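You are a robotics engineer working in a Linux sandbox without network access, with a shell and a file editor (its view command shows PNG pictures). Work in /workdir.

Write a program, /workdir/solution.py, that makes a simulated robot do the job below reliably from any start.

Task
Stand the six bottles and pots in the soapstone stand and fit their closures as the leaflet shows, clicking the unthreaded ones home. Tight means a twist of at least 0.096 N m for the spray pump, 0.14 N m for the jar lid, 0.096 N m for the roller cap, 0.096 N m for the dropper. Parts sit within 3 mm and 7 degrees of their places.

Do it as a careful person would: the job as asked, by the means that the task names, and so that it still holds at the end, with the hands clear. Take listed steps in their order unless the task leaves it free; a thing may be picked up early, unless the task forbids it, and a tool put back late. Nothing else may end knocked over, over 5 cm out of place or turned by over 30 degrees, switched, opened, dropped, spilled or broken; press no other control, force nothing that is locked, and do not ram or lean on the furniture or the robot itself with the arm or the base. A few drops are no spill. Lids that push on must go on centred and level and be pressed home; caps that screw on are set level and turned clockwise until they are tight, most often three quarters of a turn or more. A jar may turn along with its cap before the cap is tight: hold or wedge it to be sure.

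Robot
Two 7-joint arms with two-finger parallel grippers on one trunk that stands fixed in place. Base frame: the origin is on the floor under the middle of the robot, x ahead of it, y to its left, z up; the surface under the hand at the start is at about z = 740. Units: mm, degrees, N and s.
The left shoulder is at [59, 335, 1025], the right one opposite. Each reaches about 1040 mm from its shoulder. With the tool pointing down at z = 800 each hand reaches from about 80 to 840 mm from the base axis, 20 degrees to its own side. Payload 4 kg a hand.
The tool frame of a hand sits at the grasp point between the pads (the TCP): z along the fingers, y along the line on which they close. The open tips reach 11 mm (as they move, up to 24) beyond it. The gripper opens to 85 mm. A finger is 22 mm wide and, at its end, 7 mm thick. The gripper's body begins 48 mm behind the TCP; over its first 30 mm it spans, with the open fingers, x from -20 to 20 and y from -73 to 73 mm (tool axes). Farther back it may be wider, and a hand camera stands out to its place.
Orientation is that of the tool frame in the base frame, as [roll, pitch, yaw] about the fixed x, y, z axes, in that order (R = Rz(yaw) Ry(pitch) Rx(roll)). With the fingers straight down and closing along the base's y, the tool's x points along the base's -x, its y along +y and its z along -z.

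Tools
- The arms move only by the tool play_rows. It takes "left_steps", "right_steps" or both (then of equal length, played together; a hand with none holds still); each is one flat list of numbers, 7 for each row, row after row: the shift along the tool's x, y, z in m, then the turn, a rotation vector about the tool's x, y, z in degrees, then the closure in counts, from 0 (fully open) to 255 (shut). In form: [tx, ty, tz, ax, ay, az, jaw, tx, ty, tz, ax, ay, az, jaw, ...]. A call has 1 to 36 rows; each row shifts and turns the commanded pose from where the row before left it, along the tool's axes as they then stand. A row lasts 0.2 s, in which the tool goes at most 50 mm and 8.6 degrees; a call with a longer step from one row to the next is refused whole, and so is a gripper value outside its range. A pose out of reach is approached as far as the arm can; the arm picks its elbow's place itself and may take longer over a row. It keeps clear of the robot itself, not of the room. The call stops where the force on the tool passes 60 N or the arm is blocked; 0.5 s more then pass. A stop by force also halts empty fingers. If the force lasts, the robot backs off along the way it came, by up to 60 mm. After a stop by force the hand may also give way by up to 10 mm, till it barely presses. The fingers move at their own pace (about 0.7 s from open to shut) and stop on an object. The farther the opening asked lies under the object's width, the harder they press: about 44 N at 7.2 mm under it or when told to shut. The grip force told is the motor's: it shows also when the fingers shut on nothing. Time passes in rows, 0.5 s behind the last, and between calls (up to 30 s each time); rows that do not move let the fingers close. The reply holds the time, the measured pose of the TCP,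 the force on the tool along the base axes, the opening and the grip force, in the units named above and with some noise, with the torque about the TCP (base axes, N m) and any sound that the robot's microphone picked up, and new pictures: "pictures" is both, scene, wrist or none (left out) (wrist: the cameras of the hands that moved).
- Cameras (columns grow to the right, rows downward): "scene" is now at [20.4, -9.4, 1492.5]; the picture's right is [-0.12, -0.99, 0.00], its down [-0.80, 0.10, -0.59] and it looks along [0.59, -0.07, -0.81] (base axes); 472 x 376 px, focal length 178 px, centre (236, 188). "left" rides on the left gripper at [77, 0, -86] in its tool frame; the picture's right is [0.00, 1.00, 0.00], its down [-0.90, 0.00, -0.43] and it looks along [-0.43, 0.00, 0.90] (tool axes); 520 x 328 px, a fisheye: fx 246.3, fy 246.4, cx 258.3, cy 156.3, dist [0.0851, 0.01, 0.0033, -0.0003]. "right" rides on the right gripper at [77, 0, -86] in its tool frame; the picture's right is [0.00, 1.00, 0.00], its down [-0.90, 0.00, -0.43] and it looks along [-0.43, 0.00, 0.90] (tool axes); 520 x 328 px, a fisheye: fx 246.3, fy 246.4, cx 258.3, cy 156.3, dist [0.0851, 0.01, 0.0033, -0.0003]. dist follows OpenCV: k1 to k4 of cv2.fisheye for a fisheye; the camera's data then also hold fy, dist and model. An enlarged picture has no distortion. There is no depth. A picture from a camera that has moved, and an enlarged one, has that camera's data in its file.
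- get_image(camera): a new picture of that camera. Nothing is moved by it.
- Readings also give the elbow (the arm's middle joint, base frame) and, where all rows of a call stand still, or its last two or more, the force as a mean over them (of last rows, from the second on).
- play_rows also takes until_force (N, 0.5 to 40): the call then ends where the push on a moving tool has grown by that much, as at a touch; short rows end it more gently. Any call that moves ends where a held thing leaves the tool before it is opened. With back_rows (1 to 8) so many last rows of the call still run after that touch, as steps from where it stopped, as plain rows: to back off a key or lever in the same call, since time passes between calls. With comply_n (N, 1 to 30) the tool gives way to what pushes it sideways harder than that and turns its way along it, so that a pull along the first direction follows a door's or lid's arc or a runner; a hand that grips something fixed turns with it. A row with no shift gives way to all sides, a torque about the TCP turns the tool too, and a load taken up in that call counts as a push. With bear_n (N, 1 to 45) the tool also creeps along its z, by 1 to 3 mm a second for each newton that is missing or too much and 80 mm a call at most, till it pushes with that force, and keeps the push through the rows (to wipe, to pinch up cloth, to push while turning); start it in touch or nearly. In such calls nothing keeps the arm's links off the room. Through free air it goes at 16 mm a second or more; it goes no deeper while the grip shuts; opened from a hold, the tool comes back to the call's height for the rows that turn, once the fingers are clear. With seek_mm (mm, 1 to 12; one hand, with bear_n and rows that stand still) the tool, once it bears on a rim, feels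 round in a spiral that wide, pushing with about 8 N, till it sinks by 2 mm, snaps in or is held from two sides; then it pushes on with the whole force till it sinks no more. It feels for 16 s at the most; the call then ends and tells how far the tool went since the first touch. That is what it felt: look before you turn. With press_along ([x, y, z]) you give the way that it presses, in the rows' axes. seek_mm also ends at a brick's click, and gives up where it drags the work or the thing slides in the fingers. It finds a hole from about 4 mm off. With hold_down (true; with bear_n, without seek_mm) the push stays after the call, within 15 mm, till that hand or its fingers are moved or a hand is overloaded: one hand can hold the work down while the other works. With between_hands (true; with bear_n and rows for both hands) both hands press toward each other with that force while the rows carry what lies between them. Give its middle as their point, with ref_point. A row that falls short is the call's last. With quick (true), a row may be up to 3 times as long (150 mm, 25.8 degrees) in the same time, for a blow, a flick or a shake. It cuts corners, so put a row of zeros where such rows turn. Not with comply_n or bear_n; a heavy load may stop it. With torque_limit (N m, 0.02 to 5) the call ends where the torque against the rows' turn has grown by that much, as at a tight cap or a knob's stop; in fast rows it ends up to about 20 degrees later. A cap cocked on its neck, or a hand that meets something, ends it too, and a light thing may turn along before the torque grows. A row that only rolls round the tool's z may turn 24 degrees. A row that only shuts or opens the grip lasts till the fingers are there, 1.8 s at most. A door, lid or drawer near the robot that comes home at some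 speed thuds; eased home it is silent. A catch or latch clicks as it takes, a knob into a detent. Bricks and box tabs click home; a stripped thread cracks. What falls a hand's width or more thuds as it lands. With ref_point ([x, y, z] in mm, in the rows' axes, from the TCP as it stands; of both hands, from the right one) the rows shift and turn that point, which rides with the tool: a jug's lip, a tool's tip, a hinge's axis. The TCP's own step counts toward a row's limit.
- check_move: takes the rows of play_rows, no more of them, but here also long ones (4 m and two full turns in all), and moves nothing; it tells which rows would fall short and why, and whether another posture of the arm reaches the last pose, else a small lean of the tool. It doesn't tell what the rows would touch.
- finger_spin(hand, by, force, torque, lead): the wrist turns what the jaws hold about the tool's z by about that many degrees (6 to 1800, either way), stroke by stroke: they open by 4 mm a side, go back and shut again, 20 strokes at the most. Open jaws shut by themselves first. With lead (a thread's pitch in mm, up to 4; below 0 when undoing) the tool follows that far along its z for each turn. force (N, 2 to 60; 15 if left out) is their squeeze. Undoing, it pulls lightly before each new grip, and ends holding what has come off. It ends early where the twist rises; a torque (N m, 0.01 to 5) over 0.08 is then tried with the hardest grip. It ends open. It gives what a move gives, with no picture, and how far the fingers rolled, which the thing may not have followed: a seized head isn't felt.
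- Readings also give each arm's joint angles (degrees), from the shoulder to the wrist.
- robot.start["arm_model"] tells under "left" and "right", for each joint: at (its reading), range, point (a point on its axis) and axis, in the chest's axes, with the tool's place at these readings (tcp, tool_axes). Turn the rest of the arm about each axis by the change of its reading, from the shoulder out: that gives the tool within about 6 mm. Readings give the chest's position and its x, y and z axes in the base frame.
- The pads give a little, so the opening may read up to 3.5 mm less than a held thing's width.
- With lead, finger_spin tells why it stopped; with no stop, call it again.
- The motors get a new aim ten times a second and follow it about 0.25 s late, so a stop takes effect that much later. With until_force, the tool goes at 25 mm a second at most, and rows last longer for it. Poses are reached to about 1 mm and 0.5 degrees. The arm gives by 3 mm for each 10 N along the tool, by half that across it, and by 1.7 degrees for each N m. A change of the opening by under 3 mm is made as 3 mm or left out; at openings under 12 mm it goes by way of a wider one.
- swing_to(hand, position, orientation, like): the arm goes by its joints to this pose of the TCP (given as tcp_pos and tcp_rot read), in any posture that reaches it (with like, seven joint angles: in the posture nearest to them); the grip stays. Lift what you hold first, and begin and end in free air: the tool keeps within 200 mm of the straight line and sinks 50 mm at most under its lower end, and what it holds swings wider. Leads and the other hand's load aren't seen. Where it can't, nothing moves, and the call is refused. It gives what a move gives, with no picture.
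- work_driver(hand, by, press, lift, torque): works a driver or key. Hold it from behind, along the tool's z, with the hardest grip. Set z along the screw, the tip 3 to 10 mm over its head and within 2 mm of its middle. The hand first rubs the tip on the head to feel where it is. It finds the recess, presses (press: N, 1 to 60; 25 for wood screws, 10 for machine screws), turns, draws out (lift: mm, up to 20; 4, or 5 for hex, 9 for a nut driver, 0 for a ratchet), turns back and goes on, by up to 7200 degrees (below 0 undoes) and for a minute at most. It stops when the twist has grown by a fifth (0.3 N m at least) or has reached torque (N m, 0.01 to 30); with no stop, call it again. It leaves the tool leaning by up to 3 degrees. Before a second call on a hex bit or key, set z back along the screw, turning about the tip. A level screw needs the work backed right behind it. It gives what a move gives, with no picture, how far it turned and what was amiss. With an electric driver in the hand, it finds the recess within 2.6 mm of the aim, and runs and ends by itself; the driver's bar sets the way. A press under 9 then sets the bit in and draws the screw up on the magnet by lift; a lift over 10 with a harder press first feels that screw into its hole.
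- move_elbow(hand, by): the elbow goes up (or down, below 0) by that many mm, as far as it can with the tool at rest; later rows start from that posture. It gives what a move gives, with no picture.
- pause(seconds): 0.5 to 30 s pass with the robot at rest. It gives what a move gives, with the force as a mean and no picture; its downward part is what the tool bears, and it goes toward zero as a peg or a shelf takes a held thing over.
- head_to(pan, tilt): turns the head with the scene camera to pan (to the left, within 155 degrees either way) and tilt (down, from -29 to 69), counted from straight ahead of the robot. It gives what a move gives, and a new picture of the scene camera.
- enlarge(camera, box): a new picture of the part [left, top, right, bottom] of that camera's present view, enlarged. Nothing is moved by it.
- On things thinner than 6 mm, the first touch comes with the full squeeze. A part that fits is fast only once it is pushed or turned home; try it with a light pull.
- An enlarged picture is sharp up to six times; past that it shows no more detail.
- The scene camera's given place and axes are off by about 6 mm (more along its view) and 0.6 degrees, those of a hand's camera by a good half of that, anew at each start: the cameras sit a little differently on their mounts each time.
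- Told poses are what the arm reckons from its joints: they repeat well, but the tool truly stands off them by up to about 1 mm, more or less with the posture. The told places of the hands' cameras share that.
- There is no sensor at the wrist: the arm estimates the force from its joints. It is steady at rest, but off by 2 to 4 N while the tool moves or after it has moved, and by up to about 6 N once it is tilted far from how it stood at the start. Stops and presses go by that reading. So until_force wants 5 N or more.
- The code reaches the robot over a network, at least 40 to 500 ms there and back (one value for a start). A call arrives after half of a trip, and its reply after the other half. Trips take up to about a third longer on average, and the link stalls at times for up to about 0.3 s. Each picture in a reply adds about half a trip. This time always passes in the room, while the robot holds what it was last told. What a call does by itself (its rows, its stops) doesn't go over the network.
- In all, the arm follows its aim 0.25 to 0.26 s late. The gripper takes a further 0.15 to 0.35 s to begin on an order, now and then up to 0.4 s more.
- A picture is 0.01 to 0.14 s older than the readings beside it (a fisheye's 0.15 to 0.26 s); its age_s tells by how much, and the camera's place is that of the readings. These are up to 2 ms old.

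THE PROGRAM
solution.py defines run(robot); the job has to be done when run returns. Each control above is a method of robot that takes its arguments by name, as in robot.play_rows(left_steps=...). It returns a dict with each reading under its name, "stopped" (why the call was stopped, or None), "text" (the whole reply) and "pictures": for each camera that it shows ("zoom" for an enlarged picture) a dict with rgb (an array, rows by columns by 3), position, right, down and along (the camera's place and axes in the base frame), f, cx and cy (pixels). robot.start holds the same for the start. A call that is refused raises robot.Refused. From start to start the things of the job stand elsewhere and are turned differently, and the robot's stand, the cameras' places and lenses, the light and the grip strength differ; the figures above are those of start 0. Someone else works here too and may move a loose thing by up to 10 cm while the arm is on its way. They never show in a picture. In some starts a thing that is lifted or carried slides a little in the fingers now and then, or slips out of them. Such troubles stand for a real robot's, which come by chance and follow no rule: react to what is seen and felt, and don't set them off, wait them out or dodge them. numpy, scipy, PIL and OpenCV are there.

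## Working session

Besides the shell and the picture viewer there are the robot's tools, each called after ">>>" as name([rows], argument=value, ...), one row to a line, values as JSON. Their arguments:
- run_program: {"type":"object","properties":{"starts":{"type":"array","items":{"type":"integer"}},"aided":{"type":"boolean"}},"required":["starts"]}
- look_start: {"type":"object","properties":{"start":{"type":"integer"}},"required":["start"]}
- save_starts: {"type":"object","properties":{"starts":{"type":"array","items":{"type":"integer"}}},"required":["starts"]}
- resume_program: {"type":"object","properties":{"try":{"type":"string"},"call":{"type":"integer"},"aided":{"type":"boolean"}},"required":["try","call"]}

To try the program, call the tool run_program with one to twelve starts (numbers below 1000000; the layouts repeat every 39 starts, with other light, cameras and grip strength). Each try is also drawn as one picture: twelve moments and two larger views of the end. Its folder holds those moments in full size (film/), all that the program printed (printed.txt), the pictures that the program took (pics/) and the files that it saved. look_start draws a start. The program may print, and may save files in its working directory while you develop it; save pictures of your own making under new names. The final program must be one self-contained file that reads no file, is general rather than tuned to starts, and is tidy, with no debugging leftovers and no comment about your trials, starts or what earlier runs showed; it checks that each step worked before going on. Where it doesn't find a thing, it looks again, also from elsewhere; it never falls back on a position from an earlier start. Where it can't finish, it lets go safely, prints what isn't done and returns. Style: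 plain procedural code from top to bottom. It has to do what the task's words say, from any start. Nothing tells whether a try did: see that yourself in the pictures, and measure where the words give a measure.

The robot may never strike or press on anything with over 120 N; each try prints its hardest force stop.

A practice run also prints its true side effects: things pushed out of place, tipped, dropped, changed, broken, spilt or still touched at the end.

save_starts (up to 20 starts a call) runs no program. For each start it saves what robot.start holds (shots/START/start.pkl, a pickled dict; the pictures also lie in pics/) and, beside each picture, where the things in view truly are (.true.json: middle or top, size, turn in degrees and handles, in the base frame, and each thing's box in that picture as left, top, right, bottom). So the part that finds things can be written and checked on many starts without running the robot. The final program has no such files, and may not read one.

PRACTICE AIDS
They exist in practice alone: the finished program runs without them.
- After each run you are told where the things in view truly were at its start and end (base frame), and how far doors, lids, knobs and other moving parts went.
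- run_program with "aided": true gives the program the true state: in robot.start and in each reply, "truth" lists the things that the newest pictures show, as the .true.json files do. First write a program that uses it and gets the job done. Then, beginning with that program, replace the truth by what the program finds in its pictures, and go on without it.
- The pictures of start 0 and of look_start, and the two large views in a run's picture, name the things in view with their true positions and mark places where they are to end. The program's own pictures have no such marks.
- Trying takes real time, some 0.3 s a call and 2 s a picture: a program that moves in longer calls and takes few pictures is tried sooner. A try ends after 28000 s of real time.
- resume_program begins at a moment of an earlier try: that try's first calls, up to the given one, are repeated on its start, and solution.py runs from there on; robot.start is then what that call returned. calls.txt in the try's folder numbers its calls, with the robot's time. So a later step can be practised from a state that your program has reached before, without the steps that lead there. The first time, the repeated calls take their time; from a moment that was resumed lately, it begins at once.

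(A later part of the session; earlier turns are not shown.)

```bash
cd /workdir && cat src/i_plan.py
```

```text
def grip_table(name):
    """Tool poses in a part's frame that grip it soundly, with the part's width there and a cost for each."""
    shape = PARTS[name]
    if "grips" not in shape:
        table = []
        for rank, (low, high) in enumerate(GRIPS[name]):
            axis = np.linspace(low, high, 40)[:, None] * UP
            size = 2 * np.interp(axis[:, 2] * 0.999 + 0.001 * high, *shape["rings"][:, :2].T).max()
            tip, hand = tip_reach(size), np.array([prism(*box) for box in gripper_boxes(size + 1)])
            for tilt in (0, 180, *[side * tilt for tilt in (10, 20, 30, 40, 50, 60, 75, 90, 110, 130, 150) for side in (1, -1)]):
                rotation = turn([0, tilt, 0]) @ np.diag([1.0, -1, -1])
                ends = np.array([[11, 0, tip], [-11, 0, tip]]) @ rotation.T
                span = (low - 7 * (tilt % 180 > 0), high - 4) if abs(tilt) <= 90 else (low + 4, high + 7)
                levels = np.linspace(*span, int(np.clip((span[1] - span[0]) / 3, 2, 9)))
                for level, beyond in itertools.product(levels, (5.5, 8, 11, 15) if tilt % 180 else (11,)):
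                    side = -1 if tilt >= 0 else 1
                    foot = ends[:, 2].min() if abs(tilt) <= 90 else ends[:, 2].max()
                    pose = frame(rotation, [side * (beyond - (side * ends[:, 0]).max()), 0, level - foot])
                    x, _, z = placed(inverse(pose), axis).T
                    margin = np.minimum(np.minimum(11 - np.abs(x), tip - z), z - tip + 36)
                    hold = np.clip(margin / 2.5, 0, 1).mean() * (high - low)
                    if hold < min(4, 0.4 * (high - low)):
                        continue
                    gaps = prism_distance(placed(inverse(pose), shape["skin"]), hand).min(axis=1)
                    if gaps[:6].min() > 0 and gaps[6:].min() > 1.5:
                        lever = np.linalg.norm(axis[margin > 0].mean(axis=0) - shape["middle"])
                        table.append((pose, size, 4 * max(0, 1 - hold / 16) + max(0, 7 - margin.max()) / 3 + lever / 40 + 1.5 * rank))
        spins = [frame(turn(UP * spin), [0, 0, 0]) for spin in (range(0, 360, 90) if shape["square"] else [0])]
        shape["grips"] = [np.array(column) for column in zip(*[(spin @ pose, size, cost)
                                                               for pose, size, cost in table for spin in spins])]
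    return shape["grips"]


def spun(pose, count):
    """A pose turned about its own axis in equal steps, beginning with its y axis level."""
    first = np.degrees(np.arctan2(pose[2, 1], pose[2, 0])) if count > 4 and abs(pose[2, 2]) < 0.99 else 0
    return np.array([pose @ frame(turn(UP * (first + 360 * k / count)), [0, 0, 0]) for k in range(count)])


def backed(pose, distance):
    return pose @ frame(np.eye(3), [0, 0, -distance])


def lean_of(poses):
    return np.degrees(np.arccos(np.clip(-poses[..., 2, 2], -1, 1)))


def room_costs(poses, sizes, skip, most_lean, play_room):
    """What it costs for the hand to stand at each pose, open by play_room, and to come and go along its fingers."""
    cost = np.where((lean_of(poses) <= most_lean) & (np.abs(poses[:, 2, 1]) < 0.62), (lean_of(poses) / 40) ** 2, np.inf)
    for snag in SNAGS:
        alike = np.abs(np.einsum("nij,ij->nj", poses[:, :3, 1:3], snag[:3, 1:3])).min(axis=1) > 0.9
        cost += 8 * (alike & (np.linalg.norm(poses[:, :3, 3] - snag[:3, 3], axis=1) < 20))
    grounds = ["table", "stand", *ROOM["boards"]]
    things = obstacles(skip=[*skip, *grounds])
    ground = obstacles(skip=[name for name in [*POSES, *ROOM["fixtures"]] if name not in grounds])
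    walls = np.array([ROOM["fixtures"][name] for name in ("back wall", "left wall", "trunk")])
    for size in np.unique(sizes):
        for prisms, opening, back, least, ample in ((ground, size, 0, 1.2, 2.5), (ground, size + play_room, 0, 1.2, 2.5),
                                                    (things, size + play_room, 0, 1.5, 8), (things, size + play_room, 22, 2, 8),
                                                    (things, size + play_room, BACK, 4, 12), (walls, size + play_room, BACK, 15, 20)):
            todo = np.nonzero(np.isfinite(cost) & (sizes == size))[0]
            if len(todo):
                gap = nearest(backed(poses[todo], back), hand_points(opening), prisms, ample).min(axis=1)
                cost[todo] += np.where(gap < least, np.inf, (3 if prisms is things else 0.5) * (1 - gap / ample))
    return cost


def reach_costs(hand, poses, cost, rise=0.0):
    """The costs with what the arm's posture adds to them, and the postures."""
    joints, cost, prisms = np.zeros((len(poses), 7)), cost.copy(), obstacles(hand)
    todo = np.nonzero(np.isfinite(cost))[0]
    if len(todo):
        keys = np.c_[poses[todo, :3, :3].reshape(-1, 9) * 20, poses[todo, :3, 3] / 25].round()
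        _, first, same = np.unique(keys, axis=0, return_index=True, return_inverse=True)
        samples = poses[todo[first]]
        found, price = best_postures(hand, samples, angles(hand), prisms)
        samples[:, 2, 3] += rise
        price = np.maximum(price, best_postures(hand, samples, angles(hand), prisms)[1]) if rise else price
        joints[todo], cost[todo] = found[same.ravel()], cost[todo] + price[same.ravel()]
    return cost, joints


def way_in(hand, pose, near, stops):
    """Joint angles at each of some stops that the arm can pass in straight lines from a pose on, or None."""
    joints, cost = (row[0] for row in best_postures(hand, [pose], near, obstacles(hand)))
    passed = []
    for start, end in zip([pose, *stops], stops):
        path = follow(hand, joints, start, end) if np.isfinite(cost) else None
        if path is None:
            return None
        joints = path[-1]
        passed.append((end, joints))
    return passed


def checked(name, plan, pick_near, put_near, rise):
    """A plan with its postures, if the arm has a free way to the part and on with it to the goal; else None."""
    hand, pick, put = plan["hand"], plan["start"] @ plan["grip"], plan["goal"] @ plan["grip"]
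    picking = way_in(hand, pick, pick_near, [shifted(pick, UP * lift_height(name, plan["start"])), pick, backed(pick, BACK)])
    putting = picking and way_in(hand, put, put_near, [backed(put, BACK), put, shifted(put, rise * UP)])
    if putting and free_way(hand, (tool(hand), angles(hand)), picking[-1], hand_clusters(plan["size"] + plan["play"]), obstacles(hand)) \
            and free_way(hand, picking[0], putting[-1], hand_clusters(plan["size"], (name, inverse(plan["grip"]))), obstacles(hand, [name])):
        return dict(plan, posture=picking[-1][1], over=putting[-1][1])
    return None


def lift_height(name, pose):
    """How far a part has to rise to be off what it rests on and out of whatever it is in."""
    around = [part for part in [*SLEEVES, *DONE] if part in POSES and np.linalg.norm(POSES[part][:2, 3] - pose[:2, 3]) < 8]
    return max([25] + [POSES[part][2, 3] + PARTS[part]["height"] + 12 - pose[2, 3] for part in around if pose[2, 2] > 0.9])


def plan_move(name, goals, most_lean, rise, hands=HANDS, extra=0.0):
    """The best way to take a part from where it is to one of some poses with one grip, or None."""
    grips, sizes, grip_cost = grip_table(name)
    starts = POSES[name][None] if PARTS[name]["square"] else spun(POSES[name], 24)
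    ends = [poses[:, None] @ grips for poses in (starts, goals)]
    usable = (lean_of(ends[0]) <= 65).any(axis=0) & (lean_of(ends[1]) <= most_lean).any(axis=0)
    if not usable.any():
        return None
    grips, sizes, grip_cost = grips[usable], sizes[usable], grip_cost[usable]
    picks, puts = (poses[:, usable].reshape(-1, 4, 4) for poses in ends)
    for play_room in (13, 7):
        pick_room = room_costs(picks, np.tile(sizes, len(starts)), [name], 65, play_room)
        possible = np.tile(np.isfinite(pick_room).reshape(len(starts), -1).any(axis=0), len(goals))
        put_room = np.full(len(puts), np.inf)
        put_room[possible] = room_costs(puts[possible], np.tile(sizes, len(goals))[possible], [name], most_lean, 8)
        options = []
        for hand in hands:
            pick_cost, pick_joints = reach_costs(hand, picks, pick_room)
            if not np.isfinite(pick_cost).any():
                continue
            put_cost, put_joints = reach_costs(hand, puts, put_room + (lean_of(puts) / 40) ** 2, rise)
            pick_cost, put_cost = pick_cost.reshape(len(starts), -1), put_cost.reshape(len(goals), -1) + np.reshape(extra, (-1, 1))
            total = grip_cost + pick_cost.min(axis=0) + put_cost.min(axis=0)
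            for k in np.argsort(total)[:12]:
                start, goal = pick_cost[:, k].argmin(), put_cost[:, k].argmin()
                options.append((total[k], hand, k, start, goal, pick_joints[start * len(grips) + k], put_joints[goal * len(grips) + k]))
        for cost, hand, k, start, goal, pick_near, put_near in sorted(options, key=lambda option: option[0]):
            if not np.isfinite(cost):
                break
            plan = checked(name, {"cost": cost, "hand": hand, "grip": grips[k], "size": sizes[k], "play": play_room,
                                  "start": starts[start], "goal": goals[goal]}, pick_near, put_near, rise)
            if plan:
                return plan
    return None


def free_places(name, count):
    """Flat places with much room round them, where a hand works well."""
    grid = np.stack(np.meshgrid(*[np.arange(low + 90, high - 90, 15) for low, high in zip(ROOM["low"], ROOM["high"])]),
                    axis=-1).reshape(-1, 2)
    levels = [floors(place, PARTS[name]["extent"] + 12) for place in grid]
    points = np.array([[*place, level[0]] for place, level in zip(grid, levels) if len(level) == 1])
    gaps = prism_distance(points + 14 * UP, obstacles(skip=[name, "table", *ROOM["boards"]])).min(axis=0)
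    worth = (np.minimum(gaps - PARTS[name]["extent"], 60) - 0.05 * np.linalg.norm(points - POSES[name][:3, 3], axis=1)
             - 0.3 * np.maximum(np.abs(points[:, 0] - 500) - 110, 0) - 0.5 * np.maximum(np.abs(points[:, 1] + 30) - 380, 0))
    places = []
    for _ in range(count):
        places.append(points[worth.argmax()])
        worth[np.linalg.norm(points - places[-1], axis=1) < 90] = -np.inf
    return places


def resting_poses(name, place, tilt):
    """The poses in which a part rests at a place with its axis at a tilt."""
    turns = [(0, tilt, spin) for spin in range(0, 360, 15)] if tilt % 180 == 0 else \
        [(heading, tilt, spin) for heading in range(0, 360, 30) for spin in range(0, 360, 90)]
    shape = PARTS[name]
    return np.array([frame(rotation, place - (rotation @ shape["middle"]) * [1, 1, 0] - UP * (shape["skin"] @ rotation[2]).min())
                     for rotation in Rotation.from_euler("ZYZ", turns, degrees=True).as_matrix()])


def raising_costs(poses):
    """For each pose of a lying part, how awkward it is for either hand to come at it aslant from its top end."""
    headings = np.degrees(np.arctan2(poses[:, 1, 2], poses[:, 0, 2]))
    slants = np.array([frame(hand_down(heading, 45), pose[:3, 3]) for heading, pose in zip(headings, poses)])
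    slants = np.r_[slants, slants @ frame(turn(UP * 180), [0, 0, 0])]
    costs = [best_postures(hand, slants, angles(hand), obstacles(hand))[1] for hand in HANDS]
    return 2 * np.reshape(costs, (4, -1)).min(axis=0)


def parkings(name, lying):
    """Moves that leave a part in the open, upright or lying; a squat one may be let go aslant, to tip by itself."""
    shape = PARTS[name]
    tilt = min(shape["rests"], key=lambda rest: abs(rest - 90)) if lying else 0
    squat = 0.35 < shape["radius"] / shape["height"] < 0.7 and not shape["square"] and name not in SLEEVED
    if (abs(tilt - 90) > 15 if lying else name in SLEEVED) or not grip_ease(name, POSES[name], (), 65, 7):
        return
    for slant, place in itertools.product((0, 20) if squat else (0,), free_places(name, 6)):
        goals, rests = resting_poses(name, place, tilt + slant), resting_poses(name, place, tilt)
        plan = plan_move(name, goals, 60, 25, extra=raising_costs(goals) if lying else 0)
        if plan:
            yield dict(plan, rest=max(rests, key=lambda pose: np.sum(pose[:3, :3] * plan["goal"][:3, :3])))


def grip_ease(name, pose, skip=(), most_lean=50, play_room=13):
    """From 0 up: how many and how good the grips are that a part at a pose allows."""
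    grips, sizes, grip_cost = grip_table(name)
    starts = pose[None] if PARTS[name]["square"] else spun(pose, 12)
    picks = (starts[:, None] @ grips).reshape(-1, 4, 4)
    cost = room_costs(picks, np.tile(sizes, len(starts)), [name, *skip], most_lean, play_room) + np.tile(grip_cost, len(starts))
    return np.exp(-np.minimum(*(reach_costs(hand, picks, cost)[0] for hand in HANDS)) / 4).sum()


def pushes(name, way, length):
    """Tool poses from which the shut fingers can push a part some length along a level way, and a cost for each."""
    skin, middle = placed(POSES[name], PARTS[name]["skin"]), placed(POSES[name], PARTS[name]["middle"])
    fingers, others, own = hand_points(0), obstacles(skip=[name]), np.array(part_prisms(name, POSES[name]))
    heading, poses, costs = np.degrees(np.arctan2(way[1], way[0])), [], []
    for yaw, lean, level in itertools.product(range(0, 360, 90), (0, 20, -20, 35, -35), floors(middle, 60)):
        tip = np.array([*middle[:2], level + 2.5 + 11 * abs(np.sin(np.radians(lean)))])
        pose = backed(frame(hand_down(heading + yaw, lean), tip), tip_reach(0))
        line = np.array([shifted(pose, -way * back) for back in np.arange(90, 0, -1.5)])
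        touching = nearest(line, fingers[:4], own, 4).min(axis=1) < 3
        if touching.any() and skin[:, 2].min() - 2 < level < skin[:, 2].max() - 6:
            start = line[touching.argmax() - 1]
            path = [shifted(start, way * ahead) for ahead in np.linspace(0, length + 4, 8)] + [backed(start, back) for back in (20, BACK)]
            gaps = nearest(np.array(path), fingers, others, 8)
            if gaps.min() > 1.5 and nearest(np.array(path[-2:] + [start]), fingers, own, 4).min() > 2:
                poses.append(start)
                costs.append(abs(lean) / 12 + (level - skin[:, 2].min()) / 5 - gaps[:, 4:].min() / 4)
    return np.array(poses).reshape(-1, 4, 4), np.array(costs)


def plan_nudge(name):
    """A push with the shut fingers that brings a part to where it is easier to grip, or None."""
    skin, others, options = placed(POSES[name], PARTS[name]["skin"]) + 1.5 * UP, obstacles(skip=[name]), []
    for heading, length in itertools.product(range(0, 360, 20), (22, 42)):
        way = turn(UP * heading)[:, 0]
        gaps = [prism_distance(skin + way * ahead, others).min() for ahead in np.linspace(0, length + 5, 12)]
        poses, cost = pushes(name, way, length) if min(gaps) > min(gaps[0], 0) - 2.5 else ([], [])
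        if len(poses):
            end = shifted(POSES[name], way * length)
            flat = rested(name, end)
            worth = 2 * np.log(grip_ease(name, end if flat is None else flat) + 0.02) + min(*gaps, 1) - length / 20
            for hand in HANDS:
                price, joints = reach_costs(hand, poses, cost - worth)
                options += [(price[k], hand, poses[k], joints[k], way * length) for k in np.nonzero(np.isfinite(price))[0]]
    for _, hand, pose, near, push in sorted(options, key=lambda option: option[0])[:40]:
        stops = way_in(hand, pose, near, [shifted(pose, push), pose, backed(pose, BACK)])
        if stops and free_way(hand, (tool(hand), angles(hand)), stops[-1], hand_points(0), obstacles(hand)):
            return {"hand": hand, "start": pose, "push": push, "posture": stops[-1][1]}
    return None
```

```bash
cd /workdir && cat src/h_track.py src/j_hands.py
```

```text
def close_views(hand, centre, radius, count, skip=(), distance=215):
    """Enlarged views of a place from several sides."""
    engage(hand)
    mount = CAMERAS[hand]["mount"][:3, 3]
    rays = [turn(UP * side) @ turn([0, slant, 0]) @ UP for side in range(0, 360, 30) for slant in (18, 32, 44)]
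    hidden = np.array([blocked(ball(centre, radius / 2)[:5], np.tile(distance * ray, (5, 1)), obstacles(skip=skip)).mean()
                       for ray in rays])
    grips = [hand_down(yaw, lean) for yaw in range(0, 360, 30) for lean in (0, 20, 40)]
    poses = np.array([frame(grip, centre + distance * ray - grip @ mount) for ray in rays for grip in grips])
    rays, hidden = np.repeat(rays, len(grips), axis=0), np.repeat(hidden, len(grips))
    pixels = lens_pixels(hand, (ball(centre, radius) - poses[:, None, :3, 3]) @ poses[:, :3, :3])
    usable = np.nonzero(((pixels > [45, 6]) & (pixels < [475, 196])).all(axis=(1, 2)))[0]
    prisms = obstacles(hand)
    usable = usable[nearest(poses[usable], carried(hand), prisms).min(axis=1) > 22]
    poses, rays, hidden = poses[usable], rays[usable], hidden[usable]
    joints, cost = best_postures(hand, poses, angles(hand), prisms)
    cost += 5 * hidden + np.abs(rays[:, 2] - 0.82) * 3
    views, apart = [], np.full(len(poses), 55.0)
    for _ in range(count + 3):
        price = cost + np.abs(joints - angles(hand)).max(axis=1) / 45 - apart / 9
        if len(views) == count or not np.isfinite(price).any():
            break
        k = price.argmin()
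        cost[k] = np.inf
        try:
            travel(hand, poses[k], joints[k])
        except Setback:
            cost[np.abs(joints - joints[k]).max(axis=1) < 25] += 3
            continue
        settle()
        views.append(photograph(hand, ball(centre, radius)))
        apart = np.minimum(apart, np.degrees(np.arccos(np.clip(rays @ rays[k], -1, 1))))
    if len(views) < 2:
        raise Setback(f"the {hand} hand can't look at {centre.round()}")
    return views


def nearer_hand(place):
    """The hand to use at a place: the one that is out already, if it reaches well."""
    def span(hand):
        return np.linalg.norm(place[:2] - ARMS[hand]["point"][1, :2])

    busy = [hand for hand in HANDS if np.linalg.norm(tool(hand)[:3, 3] - REST[hand]) > 20 and span(hand) < 700]
    return min(busy or HANDS, key=span)


def bounds(name, pose):
    """Middle and radius of a ball round a thing."""
    shape = PARTS[name]
    return placed(pose, UP * shape["height"] / 2), np.hypot(shape["height"] / 2, 1.1 * shape["radius"])


def lettering(name, pose, views):
    """How much a bottle's side -y looks lettered; a side that no view shows gets a middling score."""
    half, top = PARTS[name]["radius"], PARTS[name]["rings"][2, 0]
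    patch = np.stack(np.broadcast_arrays(np.linspace(-0.5, 0.5, 30) * half, -half, np.linspace(0.56, 0.86, 20)[:, None] * top), axis=-1)
    points = placed(pose, patch).reshape(-1, 3)
    total, weight = 0.02 * 0.3, 0.02
    for view in views:
        eye, pixels = view["pose"][:3, 3], project(view, points)
        shown = inside(view, pixels) & ~blocked(points, eye - points, screens(view, name))
        facing = max(0, -pose[:3, 1] @ unit(eye - points.mean(axis=0)) - 0.15) * (shown.mean() > 0.8)
        grey = np.log(sample(colours(view), pixels)[:, 0].reshape(20, 30) / np.float32(16) + 10)
        strokes = np.abs(grey - cv2.blur(grey, (7, 1))) > 0.05
        total += facing * (strokes.mean() + 0.5 * likeness("label", hues(view, pixels)).mean())
        weight += facing
    return total / weight


def turned_to_label(name, pose, views):
    """The pose of a bottle turned so that its label is on the side -y."""
    sides = [pose @ frame(turn(UP * spin), [0, 0, 0]) for spin in range(0, 360, 90)]
    return max(sides, key=lambda side: lettering(name, side, views))


def plausible(name):
    """The merit from which a part counts as seen."""
    return 0.1 if name in MIRRORING else 0.18


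def forget(name):
    LAST[name] = placed(POSES.pop(name), PARTS[name]["middle"])


def inspect(name):
    """Look closely at a loose part where it is thought to be and note its best pose there; returns the merit."""
    centre, radius = bounds(name, POSES[name])
    views = close_views(nearer_hand(centre), centre, radius + 12, 4, [name])
    found = [refined(name, POSES[name], views), search_at(name, placed(POSES[name], PARTS[name]["middle"]), views, count=8)]
    if SLEEVED.get(name) in POSES and np.linalg.norm(POSES[SLEEVED[name]][:2, 3] - centre[:2]) < 12:
        found.append(search_sleeve(name, views))
    score, pose = max(found, key=lambda pair: pair[0])
    note("inspect", name, score, pose, [f[0] for f in found])
    POSES[name] = turned_to_label(name, pose, views) if name in LABELLED else pose
    return score


def review(views):
    """Forget the loose parts that some views don't show where they were, and look in them for all that is missing."""
    for name in [name for name in GRIPS if name in POSES and name not in DONE]:
        shown = views_of(POSES[name][:3, 3], views, 5)
        if sum(match_edges(name, POSES[name], view, 1)["seen"] for view in shown) > 2.5 and \
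                refined(name, POSES[name], shown)[0] < 0.4 * plausible(name):
            note("review drops", name)
            forget(name)
    return search([name for name in PARTS if name not in POSES], views)


def confirm(name, doubts, tried):
    """Look closely at the places where a part may be, adding them to those tried; True once it is seen."""
    poses = [POSES.pop(name)] if name in POSES else []
    for pose in poses + [pose for part, pose in doubts if part == name][:3]:
        if all(np.linalg.norm(bounds(name, pose)[0] - bounds(name, earlier)[0]) > 10 for _, earlier in tried):
            POSES[name] = pose
            try:
                score = inspect(name)
            except Setback:
                score = 0.0
            if score > 1.4 * plausible(name):
                return True
            tried.append((score, POSES.pop(name)))
    return False


def hunt(name, doubts=()):
    """Look for a part: round where it was last known, then all over the table, and again from other sides."""
    tried = []
    if confirm(name, doubts, tried):
        return
    for yaw in [None] * (name in LAST) + [35, -35, 0]:
        if yaw is None:
            place = np.array([*LAST[name][:2], ROOM["top"] + 20])
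            views = close_views(nearer_hand(place), place, 118, 5, distance=345)
        else:
            views = [view for hand in HANDS for view in survey(hand, yaw)]
        doubts = review(views)
        note("hunt", name, yaw, POSES.get(name), [pose for part, pose in doubts if part == name])
        if confirm(name, doubts, tried):
            return
        score, pose = max(tried, key=lambda pair: pair[0], default=(0, None))
        if yaw is not None and score > plausible(name):
            POSES[name] = pose
            return
    raise Setback(f"the {name} is nowhere to be seen")


def locate(name):
    """Make sure of a loose part's pose."""
    if name in POSES and inspect(name) < plausible(name):
        forget(name)
    if name not in POSES:
        hunt(name)


def look_over(pan):
    """Find the table, calibrate both hands' cameras and find all things."""
    for hand in HANDS[::-1]:
        rest(hand)
    views = look_round(pan)
    find_room(views)
    POSES.clear()
    POSES["stand"] = spot_stand(views)[1]
    views = []
    for hand in HANDS:
        engage(hand)
        close, wide = stand_views(hand), survey(hand)
        calibrate(hand, close + wide)
        views += wide
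    measure_room(views)
    find_towel(views)
    del ROOM["fixtures"]["unseen things"]
    doubts = search(list(PARTS), views)
    note("missing", [name for name in PARTS if name not in POSES])
    for name in [*SLEEVES, *GRIPS]:
        if name not in POSES:
            confirm(name, doubts, [])
    if any(name not in POSES for name in PARTS):
        doubts = review([view for hand in HANDS[::-1] for view in survey(hand, -35)])
        for name in [*SLEEVES, *GRIPS]:
            if name not in POSES:
                confirm(name, doubts, [])


def squeeze(hand, size):
    """Close the jaws on a part: lightly on a wide one, and hard on a narrow one, which offers little hold."""
    set_jaws(hand, size - 3.5 if size > 20 else 0)
    if not size - 5 < width(hand) < size + 3.5:
        raise Setback(f"the jaws closed to {width(hand):.0f} mm on {size:.0f} mm")


def centred(held, level):
    """A part's pose in the tool frame once the jaws have closed on it at some height along its axis."""
    point = placed(held, UP * level)
    axis = unit(held[:3, 2] * [1, 0, 1])
    across = unit(np.cross(axis, [0, 1, 0]))
    sides = [np.c_[across, np.cross(axis, across), axis] @ turn(UP * spin) for spin in range(0, 360, 90)]
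    rotation = max(sides, key=lambda side: side[:, 0] @ held[:3, 0])
    return frame(rotation, point * [1, 0, 1] - rotation @ UP * level)


def reach_round(hand, name, pose):
    """Bring the open fingers round a part."""
    if feel(hand, pose, 9) > 2.5:
        raise Setback(f"the fingers met something on the way to the {name}")


def pick(name, plan):
    """Take hold of a part, after a last look at it."""
    hand, grip, start = plan["hand"], plan["grip"], plan["start"]
    engage(hand)
    set_jaws(hand, plan["size"] + plan["play"])
    travel(hand, backed(start @ grip, BACK), plan["posture"])
    settle()
    centre, radius = bounds(name, start)
    view = photograph(hand, ball(centre, radius + 8))
    pose = fit(name, start, [view], (3, 2, 1.2), (1.5, 1.5, 0.4, 0.4, 0.4, 0.8))
    note("last look", name, merit(name, pose, [view]), pose[:3, 3] - start[:3, 3], turn_between(start, pose))
    if merit(name, pose, [view]) < 0.4 * plausible(name):
        SNAGS.append(start @ grip)
        raise Setback(f"the {name} is not where it was")
    try:
        reach_round(hand, name, pose @ grip)
        note("arrive", (inverse(pose @ grip) @ tool(hand))[:3, 3], turn_between(pose @ grip, tool(hand)))
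        squeeze(hand, plan["size"])
    except Setback:
        SNAGS.append(pose @ grip)
        set_jaws(hand, plan["size"] + plan["play"])
        feel(hand, backed(pose @ grip, BACK), 20)
        raise
    note("grip", name, plan["size"], width(hand), NOW[hand + "_finger_force"], NOW[hand + "_wrist_force"])
    held = centred(inverse(tool(hand)) @ pose, placed(grip, UP * (tip_reach(plan["size"]) - 6))[2])
    if not PARTS[name]["square"]:
        held = max(spun(held, 4), key=lambda option: option[:3, 0] @ grip[0, :3])
    HELD[hand] = (name, held)
    TAKEN[hand] = tool(hand) @ held
    del POSES[name]


def is_empty(hand):
    """Whether the jaws hold nothing; if they have gone slack, they are closed further to be sure."""
    if JAWS[hand] > 0 and NOW[hand + "_finger_force"] < 8:
        set_jaws(hand, 0)
    return width(hand) < 5


def check_hold(hand, also=np.zeros((0, 3))):
    """Look at the part in the hand and note how it sits there, slid or not; returns the view."""
    name, held = HELD[hand]
    settle()
    if is_empty(hand):
        raise Setback(f"the {name} has slipped out")
    was, axes = tool(hand) @ held, tool(hand)[:3, :3]
    centre, radius = bounds(name, was)
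    view = photograph(hand, np.r_[ball(centre, radius + 6), also])
    pose = fit(name, was, [view], (3, 2, 1.2), (1, 0.4, 1, 0.5, 1.5, 0.5), axes)
    best = first = (merit(name, pose, [view]), pose)
    sinking = unit(axes[:, 1] * axes[2, 1] - UP)
    pivot = frame(np.eye(3), placed(tool(hand), UP * (tip_reach(width(hand)) - 8)))
    for slide, twist in itertools.product((0, 4, 8, 12), (0, -8, 8)):
        guess = shifted(pivot @ frame(turn(axes[:, 1] * twist), [0, 0, 0]) @ inverse(pivot) @ was, slide * sinking)
        pose = fit(name, guess, [view], (4, 3, 2, 1.2), (2, 0.4, 2, 0.5, 3, 0.5), axes)
        score = merit(name, pose, [view]) - 0.1 - 0.012 * angle_between(pose[:3, 2], was[:3, 2])
        if score > max(best[0], plausible(name)):
            best = (score, pose)
    new = inverse(tool(hand)) @ best[1]
    note("hold", name, first[0], best[0], placed(new, PARTS[name]["middle"]) - placed(held, PARTS[name]["middle"]),
         held[:3, :3] @ turn_between(held, new), width(hand))
    HELD[hand] = view["held"] = (name, new)
    return view


def let_go(hand):
    """Open the jaws a little and draw the hand back."""
    if is_empty(hand):
        raise Setback(f"the {HELD[hand][0]} has slipped out")
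    name, held = HELD.pop(hand)
    POSES[name] = tool(hand) @ held
    set_jaws(hand, min(85, width(hand) + 9))
    glide(hand, backed(tool(hand), BACK), 15)


def lift(hand):
    name, held = HELD[hand]
    glide(hand, shifted(tool(hand), UP * lift_height(name, tool(hand) @ held)), 10)


def carry(hand, goal, rise, near):
    """Bring the part in the hand to some height over a goal, in a posture near a given one."""
    over = shifted(goal @ inverse(HELD[hand][1]), UP * rise)
    posture, cost = (row[0] for row in best_postures(hand, [over], near, obstacles(hand)))
    travel(hand, over, posture if np.isfinite(cost) else None)


def put_down(hand, goal):
    """Set the part in the hand down on what is below it, at about a goal."""
    check_hold(hand)
    goal = goal @ inverse(HELD[hand][1])
    glide(hand, shifted(goal, UP * 10), 10)
    touched = feel(hand, shifted(goal, -UP * 12), 6, 1.5)
    note("put down", touched, tool(hand)[:3, 3] - goal[:3, 3])
    let_go(hand)


def take(name, plan, rise):
    """Pick a part up and bring it over the goal of a plan."""
    hand = plan["hand"]
    pick(name, plan)
    lift(hand)
    check_hold(hand)
    try:
        carry(hand, plan["goal"], rise, plan["over"])
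    except Setback:
        SNAGS.append(plan["start"] @ plan["grip"])
        raise


def park(name, plan):
    take(name, plan, 25)
    put_down(plan["hand"], plan["goal"])
    POSES[name] = plan["rest"]


def nudge(name, plan):
    """Push a part along the table with the shut fingers."""
    hand, start, way = plan["hand"], plan["start"], unit(plan["push"])
    engage(hand)
    set_jaws(hand, 0)
    travel(hand, backed(start, BACK), plan["posture"])
    if feel(hand, start, 7) < 2.5:
        feel(hand, shifted(tool(hand), plan["push"] + 4 * way), 8, 3)
        POSES[name] = shifted(POSES[name], way * max(0, way @ (tool(hand) - start)[:3, 3] - 4))
        glide(hand, shifted(tool(hand), -3 * way + UP), 5)
    note("nudged", name, plan["push"], (tool(hand) - start)[:3, 3])
    glide(hand, backed(tool(hand), BACK), 15)


def recover():
    """After a setback, leave both hands empty and in free air."""
    for hand in list(HELD):
        name = HELD[hand][0]
        try:
            settle()
            if not is_empty(hand):
                lift(hand)
                carry(hand, TAKEN[hand], 25, angles(hand))
                put_down(hand, TAKEN[hand])
        except Setback:
            settle()
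        if hand in HELD and not is_empty(hand):
            feel(hand, shifted(tool(hand), UP * (ROOM["top"] - tool(hand)[2, 3])), 6)
            POSES[name] = tool(hand) @ HELD.pop(hand)[1]
            set_jaws(hand, min(85, width(hand) + 9))
        elif hand in HELD:
            POSES[name] = tool(hand) @ HELD.pop(hand)[1]
            forget(name)
    for hand in HANDS:
        if tool(hand)[2, 3] < ROOM["top"] + 150:
            feel(hand, shifted(tool(hand), UP * 60), 15)
```

```bash
cd /workdir && cat src/k_job.py dbg.py x5.py
```

```text
def home(name):
    """Where a part belongs."""
    if name in POCKETS:
        return POSES["stand"] @ frame(np.eye(3), [*POCKETS[name], -STAND["depth"]])
    return POSES[SEATS[name][0]] @ frame(np.eye(3), UP * SEATS[name][1])


def base_of(name):
    return name if name in POCKETS else base_of(SEATS[name][0])


def entry(name):
    """How high over its place a part is clear of what it goes into or over."""
    if name in POCKETS:
        return STAND["depth"]
    tops = [placed(POSES[part], UP * PARTS[part]["height"])[2] for part in DONE if base_of(part) == base_of(name)]
    return max(tops) - home(name)[2, 3]


def misfit(name):
    """How far a part is beside its place and over it, and how much it leans."""
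    offset = bounds(name, POSES[name])[0] - bounds(name, home(name))[0]
    return np.linalg.norm(offset[:2]), offset[2], angle_between(POSES[name][:3, 2], UP)


def is_on_seat(name):
    """Whether a part sits squarely in its pocket or on its neck, home or not."""
    if name not in POSES:
        return False
    aside, above, tilt = misfit(name)
    return aside < 3.5 and -4 < above < (3 if name in POCKETS else 10) and tilt < 8


def plan_fitting(name):
    """The move that takes a part straight to its place, or None."""
    if name not in SLEEVED and angle_between(POSES[name][:3, 2], UP) > 20:
        return None
    goals = home(name)[None] if name in LABELLED else spun(home(name), 4 if name in POCKETS else 24)
    return plan_move(name, goals, 95 if name in SLEEVED else 32, entry(name) + 20)


def plan_detour(name):
    """A move that leaves a part where it can be taken on from: to its place, or else to be stood up; or None."""
    here = POSES[name]
    for lying in (False, True):
        for plan in parkings(name, lying):
            POSES[name] = plan["rest"]
            onward = next(parkings(name, False), None) if lying and name not in SLEEVED else plan_fitting(name)
            POSES[name] = here
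            if onward:
                return plan
    return None


def make_room(name):
    """Put a loose neighbour that is in the way somewhere else, or else push the part itself; False if neither can be done."""
    skin, ease = placed(POSES[name], PARTS[name]["skin"]), grip_ease(name, POSES[name])
    gaps = {part: prism_distance(skin, np.array(part_prisms(part, POSES[part]))).min()
            for part in GRIPS if part in POSES and part not in DONE and part != name}
    for part in sorted(gaps, key=gaps.get):
        if gaps[part] < 70 and grip_ease(name, POSES[name], [part]) > 2 * ease + 0.3:
            locate(part)
            plan = next(itertools.chain(parkings(part, False), parkings(part, True)), None)
            if plan:
                note("plan", name, "moves " + part)
                park(part, plan)
                locate(part)
                return True
    plan = plan_nudge(name)
    if plan:
        note("plan", name, f"nudge {plan['hand'][0]} {plan['push'].round()} lean {lean_of(plan['start']):.0f}")
        nudge(name, plan)
    return plan is not None


def fetch(name):
    """Get a part into a hand and over its place, putting it down on the way to grip it anew if need be."""
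    for _ in range(6):
        locate(name)
        plan = plan_fitting(name)
        detour = None if plan else plan_detour(name)
        note("plan", name, plan and describe(plan), detour and describe(detour))
        if plan:
            take(name, plan, entry(name) + 20)
            return plan["hand"]
        if detour:
            park(name, detour)
        elif not make_room(name):
            break
    raise Setback(f"there is no way to grip the {name}")


def look_at_seat(hand, name):
    """From over its place, see how a part sits in the hand and where its place is."""
    if name in POCKETS:
        host, loose = "stand", (2, 2, 0.2, 0.02, 0.02, 0.3)
        view = check_hold(hand, corners(shifted(home(name), UP * STAND["depth"]), (60, 60)))
    else:
        host, loose = SEATS[name][0], (1, 1, 0.2, 0.2, 0.2, 0.5)
        view = check_hold(hand, ball(*bounds(host, POSES[host])))
    seen = fit(host, POSES[host], [view], (3, 2, 1.2), loose)
    note("seat", name, support(host, seen, [view]), seen[:3, 3] - POSES[host][:3, 3], turn_between(POSES[host], seen))
    POSES[host] = seen


def aim(hand, height):
    """The tool pose that has the part in the hand some height over its place, turned as little as can be."""
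    name, held = HELD[hand]
    now, goal = tool(hand) @ held, home(name)
    if PARTS[name]["square"]:
        goal = max(spun(goal, 4), key=lambda option: option[:3, 0] @ now[:3, 0])
    else:
        goal = goal @ frame(turn(UP * turn_between(goal, now)[2]), [0, 0, 0])
    return shifted(goal @ inverse(held), UP * height)


def height_left(hand):
    name, held = HELD[hand]
    return float((tool(hand) @ held)[2, 3] - home(name)[2, 3])


def log_state(tag, hand):
    off = (tool(hand) @ HELD[hand][1])[:3, 3] - home(HELD[hand][0])[:3, 3] if hand in HELD else tool(hand)[:3, 3]
    note(tag, off, np.array(NOW[hand + "_wrist_force"]), width(hand), LINK["clicked"])


def lower(hand, name):
    """Let the part in the hand down into its pocket or onto its neck until it bears."""
    for force in (7, 11, 15):
        look_at_seat(hand, name)
        if height_left(hand) > entry(name) + 3 or force > 7:
            glide(hand, aim(hand, min(entry(name) + 5, height_left(hand))), 5)
        if height_left(hand) > 32 and feel(hand, aim(hand, 24), force, 3) < 1.5:
            look_at_seat(hand, name)
        feel(hand, aim(hand, -5), force, 1.5)
        log_state("down", hand)
        if height_left(hand) < (3 if name in POCKETS else 8.5):
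            return
        glide(hand, shifted(tool(hand), UP * 7), 5)
    raise Setback(f"the {name} does not go in")


def press(hand, depth):
    """Push straight down, harder step by step until it clicks or has sunk by some depth, and ease off again.

    The arm gives sideways under the load; the rows make up for that as it grows and wanes."""
    start, at_ease, axes = tool(hand), force_on(hand), tool(hand)[:3, :3]
    forces, last, made_up = [9, 15, 22, 30, 38, 45, 45], 9, np.zeros(3)
    while forces:
        force = forces.pop(0)
        if force == 22 and JAWS[hand] > 0:
            set_jaws(hand, 0)
        aside = ((start - tool(hand))[:3, 3] + 0.15 * (force_on(hand) - at_ease)) * [1, 1, 0]
        aside += (made_up + aside) * (force - last) / max(last, 15)
        play(hand, [[*aside @ axes / 3, 0, 0, 0]] * 3, bear_n=force, press_along=(-axes[2]).tolist())
        note("  press", force, tool(hand)[:3, 3] - start[:3, 3], force_on(hand), LINK["clicked"])
        if force >= last and (not forces or LINK["clicked"] or start[2, 3] - tool(hand)[2, 3] > depth):
            forces = [eased for eased in (31, 21, 12, 5) if eased < force - 3]
        last, made_up = force, made_up + aside


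def follow_stack(bottle, views):
    """Note how a bottle has shifted in its pocket, with all that is on it."""
    shift = (fit(bottle, POSES[bottle], views, (3, 2, 1.2), (1.5, 1.5, 0.1, 0.1, 0.1, 1)) - POSES[bottle])[:3, 3] * [1, 1, 0]
    note("  stack", shift)
    for part in DONE:
        if base_of(part) == bottle:
            POSES[part] = shifted(POSES[part], shift)


def look_seated(name):
    """See how a part sits at its place; it is forgotten if it isn't there."""
    centre, radius = bounds(name, shifted(home(name), 3 * UP))
    views = close_views(nearer_hand(centre), centre, radius + 10, 3, [name, "stand"])
    if name in SEATS:
        follow_stack(base_of(name), views)
    square = level(frame(POSES[name][:3, :3], home(name)[:3, 3]))
    mouth = frame(np.eye(3), square[:3, 3] + UP * entry(name))
    cocked = [shifted(mouth @ frame(turn(turn(UP * side)[:, 0] * tilt), [0, 0, 0]) @ inverse(mouth) @ square, UP * tilt / 3.5)
              for side in range(0, 360, 45) for tilt in (14, 28)]
    best = (-1.0, None)
    for guesses_of_pose in ([POSES[name], square, shifted(square, 5 * UP), shifted(square, 10 * UP)], cocked):
        if best[0] < 2 * plausible(name):
            poses = [fit(name, pose, views, (4, 3, 2, 1.2), (3, 3, 4, 3, 3, 3)) for pose in guesses_of_pose]
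            best = max([best] + [(merit(name, pose, views) - 0.003 * angle_between(pose[:3, 2], UP), pose) for pose in poses],
                       key=lambda pair: pair[0])
    score, POSES[name] = best
    note("seated", name, score, misfit(name), turn_between(home(name), POSES[name])[2] if name in POCKETS else "")
    if score < 0.8 * plausible(name):
        forget(name)
        raise Setback(f"the {name} is not in its place")


def set_in(name):
    """Bring a part to its place and leave it there, pressed home if it goes without turning."""
    hand = fetch(name)
    LINK["clicked"] = False
    lower(hand, name)
    checkpoint("down " + name)
    if name in SEATS and not SEATS[name][2]:
        press(hand, max(height_left(hand), 0) + 3.5)
        log_state("pressed", hand)
    let_go(hand)
    look_seated(name)


def plan_upright(name, height, opening, widest):
    """Hand, pose and posture for the fingers to stand on a part's axis, and how far they can turn clockwise from there."""
    point = np.array([*bounds(name, POSES[name])[0][:2], height])
    yaws, options = np.arange(360, 0, -10), []
    for hand, lean in itertools.product(HANDS, (0, 2, 4, 6, 9)):
        tilt = turn(lean * unit(np.cross(UP, ARMS[hand]["point"][1] - point)))
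        poses = np.array([backed(frame(tilt @ hand_down(yaw), point), tip_reach(opening)) for yaw in yaws])
        prisms = obstacles(skip=[part for part in [*DONE, name] if base_of(part) == base_of(name)])
        gaps = np.min([nearest(backed(poses, back), hand_points(opening + 12), prisms, 14).min(axis=1)
                       for back in (-7, 20, BACK)], axis=0)
        joints, cost = best_postures(hand, poses, angles(hand), obstacles(hand))
        for k, steps in itertools.product(np.nonzero(np.isfinite(cost))[0], range(min(2, widest // 10), widest // 10 + 1)):
            gap = np.take(gaps, range(k, k + steps + 1 + (steps > 0)), mode="wrap").min()
            if gap > 3 and joints[k, 6] + 10 * steps < ARMS[hand]["range"][6, 1] - 35:
                options.append((cost[k] + 1.2 * lean - gap / 3 + 25 / (steps + 1), hand, poses[k], joints[k], 10 * steps))
    for _, hand, pose, near, stroke in sorted(options, key=lambda option: option[0])[:60]:
        stops = way_in(hand, pose, near, [backed(pose, BACK)])
        if stops and free_way(hand, (tool(hand), angles(hand)), stops[0], hand_clusters(opening + 12), obstacles(hand)):
            note("upright", name, hand, lean_of(pose), stroke, stops[0][1].round())
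            return hand, pose, stops[0][1], stroke
    raise Setback(f"no hand gets over the {name}")


def push_home(name):
    """Press a part home with the shut fingers on its top; a pointed one is gripped instead every other time."""
    PUSHED.append(name)
    low, high = GRIPS[name][0]
    size = 2 * PARTS[name]["radius"] if name in POINTED and PUSHED.count(name) % 2 else 0
    level = max(low + 1, high - 10) if size else PARTS[name]["height"]
    hand, pose, posture, _ = plan_upright(name, POSES[name][2, 3] + level, size, 0)
    engage(hand)
    set_jaws(hand, size and size + 12)
    travel(hand, backed(pose, BACK), posture)
    if size:
        reach_round(hand, name, pose)
        squeeze(hand, size)
    if size or feel(hand, backed(pose, -8), 6, 2) > 1.5:
        press(hand, 6)
    set_jaws(hand, size and size + 12)
    glide(hand, backed(pose, BACK), 15)


def screw(name):
    """Turn a closure that sits on its neck until it is tight; if it jams while still high, undo it."""
    size, pitch = 2 * PARTS[name]["radius"], 4 if PARTS[name]["radius"] > 20 else 3
    low, high = GRIPS[name][0]
    start = POSES[name][2, 3]
    hand, pose, posture, stroke = plan_upright(name, start + max(low + 4.5, high - 16), size, 120)
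    engage(hand)
    set_jaws(hand, size + 12)
    travel(hand, backed(pose, BACK), posture)
    reach_round(hand, name, pose)
    turned = stops = 0
    while stops < 2 and turned < 1500:
        reply = call("finger_spin", hand=hand, by=stroke, lead=pitch, force=15, torque=1.8 * SEATS[name][2])
        turned += reply["fingers rolled"]
        stops = stops + 1 if reply["stopped"] else 0
        note("  spin", reply["fingers rolled"], reply["strokes"], (inverse(pose) @ tool(hand))[:3, 3], (reply["stopped"] or "")[:30])
        sunk = np.clip(turned / 360 * pitch, 0, max(start - home(name)[2, 3], 0))
        back = shifted(pose, -UP * sunk)
        play(hand, rows_between(tool(hand), back, 10, 8))
    note("screwed", name, turned, stops)
    if stops:
        squeeze(hand, size)
        play(hand, [[0, 0, 0, 0, 0, -2]] * 2)
        set_jaws(hand, size + 12)
    glide(hand, backed(tool(hand), BACK), 15)
    if not stops:
        raise Setback(f"the {name} does not get tight")


def install(name):
    """Bring a part home from wherever it is, and see that it is."""
    LINK["clicked"] = False
    if is_on_seat(name):
        look_seated(name)
    if not is_on_seat(name):
        set_in(name)
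        if not is_on_seat(name):
            raise Setback(f"the {name} does not sit right")
    if name in SEATS and (SEATS[name][2] or not LINK["clicked"]):
        (screw if SEATS[name][2] else push_home)(name)
        look_seated(name)
    if not is_on_seat(name) or misfit(name)[1] > 2.8 and not LINK["clicked"]:
        raise Setback(f"the {name} is not home")
    POSES[name] = level(frame(POSES[name][:3, :3], [*bounds(name, POSES[name])[0][:2], home(name)[2, 3]]))
    DONE.append(name)


def is_due(name):
    """Whether a part is still to be fitted, with all that goes under it in place."""
    stack = [part for part in [*POCKETS, *SEATS] if base_of(part) == base_of(name)]
    return name not in DONE and all(part in DONE for part in stack[:stack.index(name)])


def attempt(step, *arguments):
    """Try a step; after a setback, free the hands. True if it worked."""
    try:
        step(*arguments)
        return True
    except Setback as setback:
        print(f"Setback: {setback}.")
    try:
        recover()
    except Setback as setback:
        print(f"Setback: {setback}.")
    return False


def run(robot):
    begin(robot)
    if any(attempt(look_over, pan) for pan in (0, -12, 12)):
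        for name in [*POCKETS, *SEATS] * 2:
            for _ in range(5):
                if is_due(name):
                    attempt(install, name)
    for hand in HANDS:
        attempt(rest, hand)
    undone = [name for name in [*POCKETS, *SEATS] if name not in DONE]
    print(f"Not done: {', '.join(undone)}." if undone else "All parts are in place.")


import pickle as _pickle, time as _time, copy as _copy
np.set_printoptions(precision=2, suppress=True, linewidth=170)
DBG = {"n": 0, "views": [], "tag": "", "t0": _time.time()}
_call, _make_view = call, make_view
def call(control, **arguments):
    reply = _call(control, **arguments)
    DBG["n"] += 1
    h = arguments.get("hand") or ("left" if "left_steps" in arguments else "right" if "right_steps" in arguments else None)
    if h:
        extra = " / ".join(l for l in reply["text"].splitlines() if l.split(":")[0].strip() not in LINK["robot"].start and "joints allow" not in l and "mean force" not in l)
        opts = {k: v for k, v in arguments.items() if k in ("bear_n", "until_force", "by")}
        open("trace.txt", "a").write(f"{DBG['n']} {NOW['time_s']:.1f} {control[:4]} {h[0]} {opts or ''} {tool(h)[:3,3].round(1)} F{force_on(h)} w{width(h):.1f}/{JAWS[h]:.0f} g{NOW[h+'_finger_force']} J{angles(h).round()} {("LIKE" + str(np.round(arguments["like"]))) if "like" in arguments and np.abs(angles(h) - arguments["like"]).max() > 6 else ""} {extra[:260]}\n")
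    if "truth" in reply: DBG.setdefault("truth", {}).update({t["name"]: t for t in reply["truth"]} if isinstance(reply["truth"], list) else {})
    for l in reply["text"].splitlines():
        if l.startswith("heard"): note("  ", l)
    return reply
def make_view(picture, hand=None):
    view = _make_view(picture, hand)
    view["n"] = DBG["n"]
    DBG["views"].append(dict({k: v for k, v in view.items() if k != "rgb"}, tag=DBG["tag"], poses=dict(POSES), done=list(DONE), time=NOW["time_s"],
                             joints=angles(hand) if hand else None))
    return view
def dump():
    _pickle.dump({"views": DBG["views"], "ROOM": ROOM, "POSES": POSES, "CAMERAS": CAMERAS, "ARMS": ARMS, "NOW": {k: v for k, v in NOW.items() if k != "pictures"}, "extra": DBG.get("extra")}, open("log.pkl", "wb"))
_Setback_init = Setback.__init__
def _init(self, *a):
    _Setback_init(self, *a)
    open("setbacks.txt", "a").write(f"{DBG['n']} {NOW.get('time_s')} {a}\n")
Setback.__init__ = _init

def _fmt(x):
    if isinstance(x, (float, np.floating)): return f"{x:.2f}"
    if isinstance(x, np.ndarray) and x.shape == (4, 4): return f"<{x[:3,3].round(1)} t{angle_between(x[:3,2],UP):.1f}>"
    if isinstance(x, (list, tuple)): return "(" + " ".join(_fmt(y) for y in x) + ")"
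    return str(x)
def note(*a):
    open("notes.txt", "a").write(f"{DBG['n']} {NOW['time_s']:.0f}s v{len(DBG['views'])} " + " ".join(_fmt(x) for x in a) + "\n")
def extra_text():
    keys = [k for k in NOW if k not in ("text", "pictures")]
    return " / ".join(l for l in NOW["text"].splitlines() if l.split(":")[0].strip() not in keys or l.split(":")[0].strip() not in DBG.setdefault("keys", set(LINK["robot"].start)))[:300]
def describe(p):
    g = p['grip']
    return f"{p['hand'][0]} c{p['cost']:.1f} w{p['size']:.0f} pl{p['play']} pick{lean_of(p['start']@g):.0f} put{lean_of(p['goal']@g):.0f} tipz{(g[:3,3]+g[:3,2]*tip_reach(p['size']))[2]:.0f}"
def checkpoint(label):
    DBG.setdefault("checks", []).append((DBG["n"], label, _copy.deepcopy(dict(ROOM=ROOM, POSES=POSES, CAMERAS=CAMERAS, ARMS=ARMS, HELD=HELD, LAST=LAST, TAKEN=TAKEN, JAWS=JAWS, DONE=DONE))))
    _pickle.dump(DBG["checks"], open("checks.pkl", "wb"))
    note("CHECKPOINT", label)
def restore(robot, blob):
    import base64
    state = _pickle.loads(base64.b64decode(blob))
    LINK["robot"] = robot
    NOW.update(robot.start)
    for shape in PARTS.values(): prepare_shape(shape)
    for k, v in state.items():
        globals()[k].update(v) if k != "DONE" else DONE.extend(v)
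_install, _run, _begin, _look_over = install, run, begin, look_over
def install(name):
    import traceback
    DBG["tag"] = name
    checkpoint(f"begin {name}")
    try:
        _install(name)
    except Setback as e:
        note("SETBACK", name, e)
        raise
    except Exception:
        note("ERROR", traceback.format_exc()[-700:])
        raise Setback("error")
    finally:
        dump()
def look_over(pan):
    DBG["tag"] = "survey"
    if "BLOB" not in globals():
        _look_over(pan)
def begin(robot):
    restore(robot, BLOB) if "BLOB" in globals() else _begin(robot)
def print(*a):
    note("PRINT", *a)
def run(robot):
    import builtins, resource
    try:
        _run(robot)
        builtins.print("not done:", [n for n in GRIPS if n not in DONE], round(_time.process_time()), resource.getrusage(0).ru_maxrss // 1024)
    finally:
        dump()
_look_seated, _due5 = look_seated, is_due
def look_seated(name):
    try: _look_seated(name)
    finally:
        t = DBG.get("truth", {}).get(name.replace("kohl stick", "kohl stopper"))
        if t: note("  TRUE", name, t["centre"], t["foot_top_z"], t["tilt"], "seat", t["centre"][2] - PARTS[name]["height"] / 2 - 750)
def is_due(name):
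    DBG.setdefault("tries", {})
    ok = _due5(name) and DBG["tries"].get(name, 0) < globals().get("CAP", 3)
    if ok: DBG["tries"][name] = DBG["tries"].get(name, 0) + 1
    return ok
```

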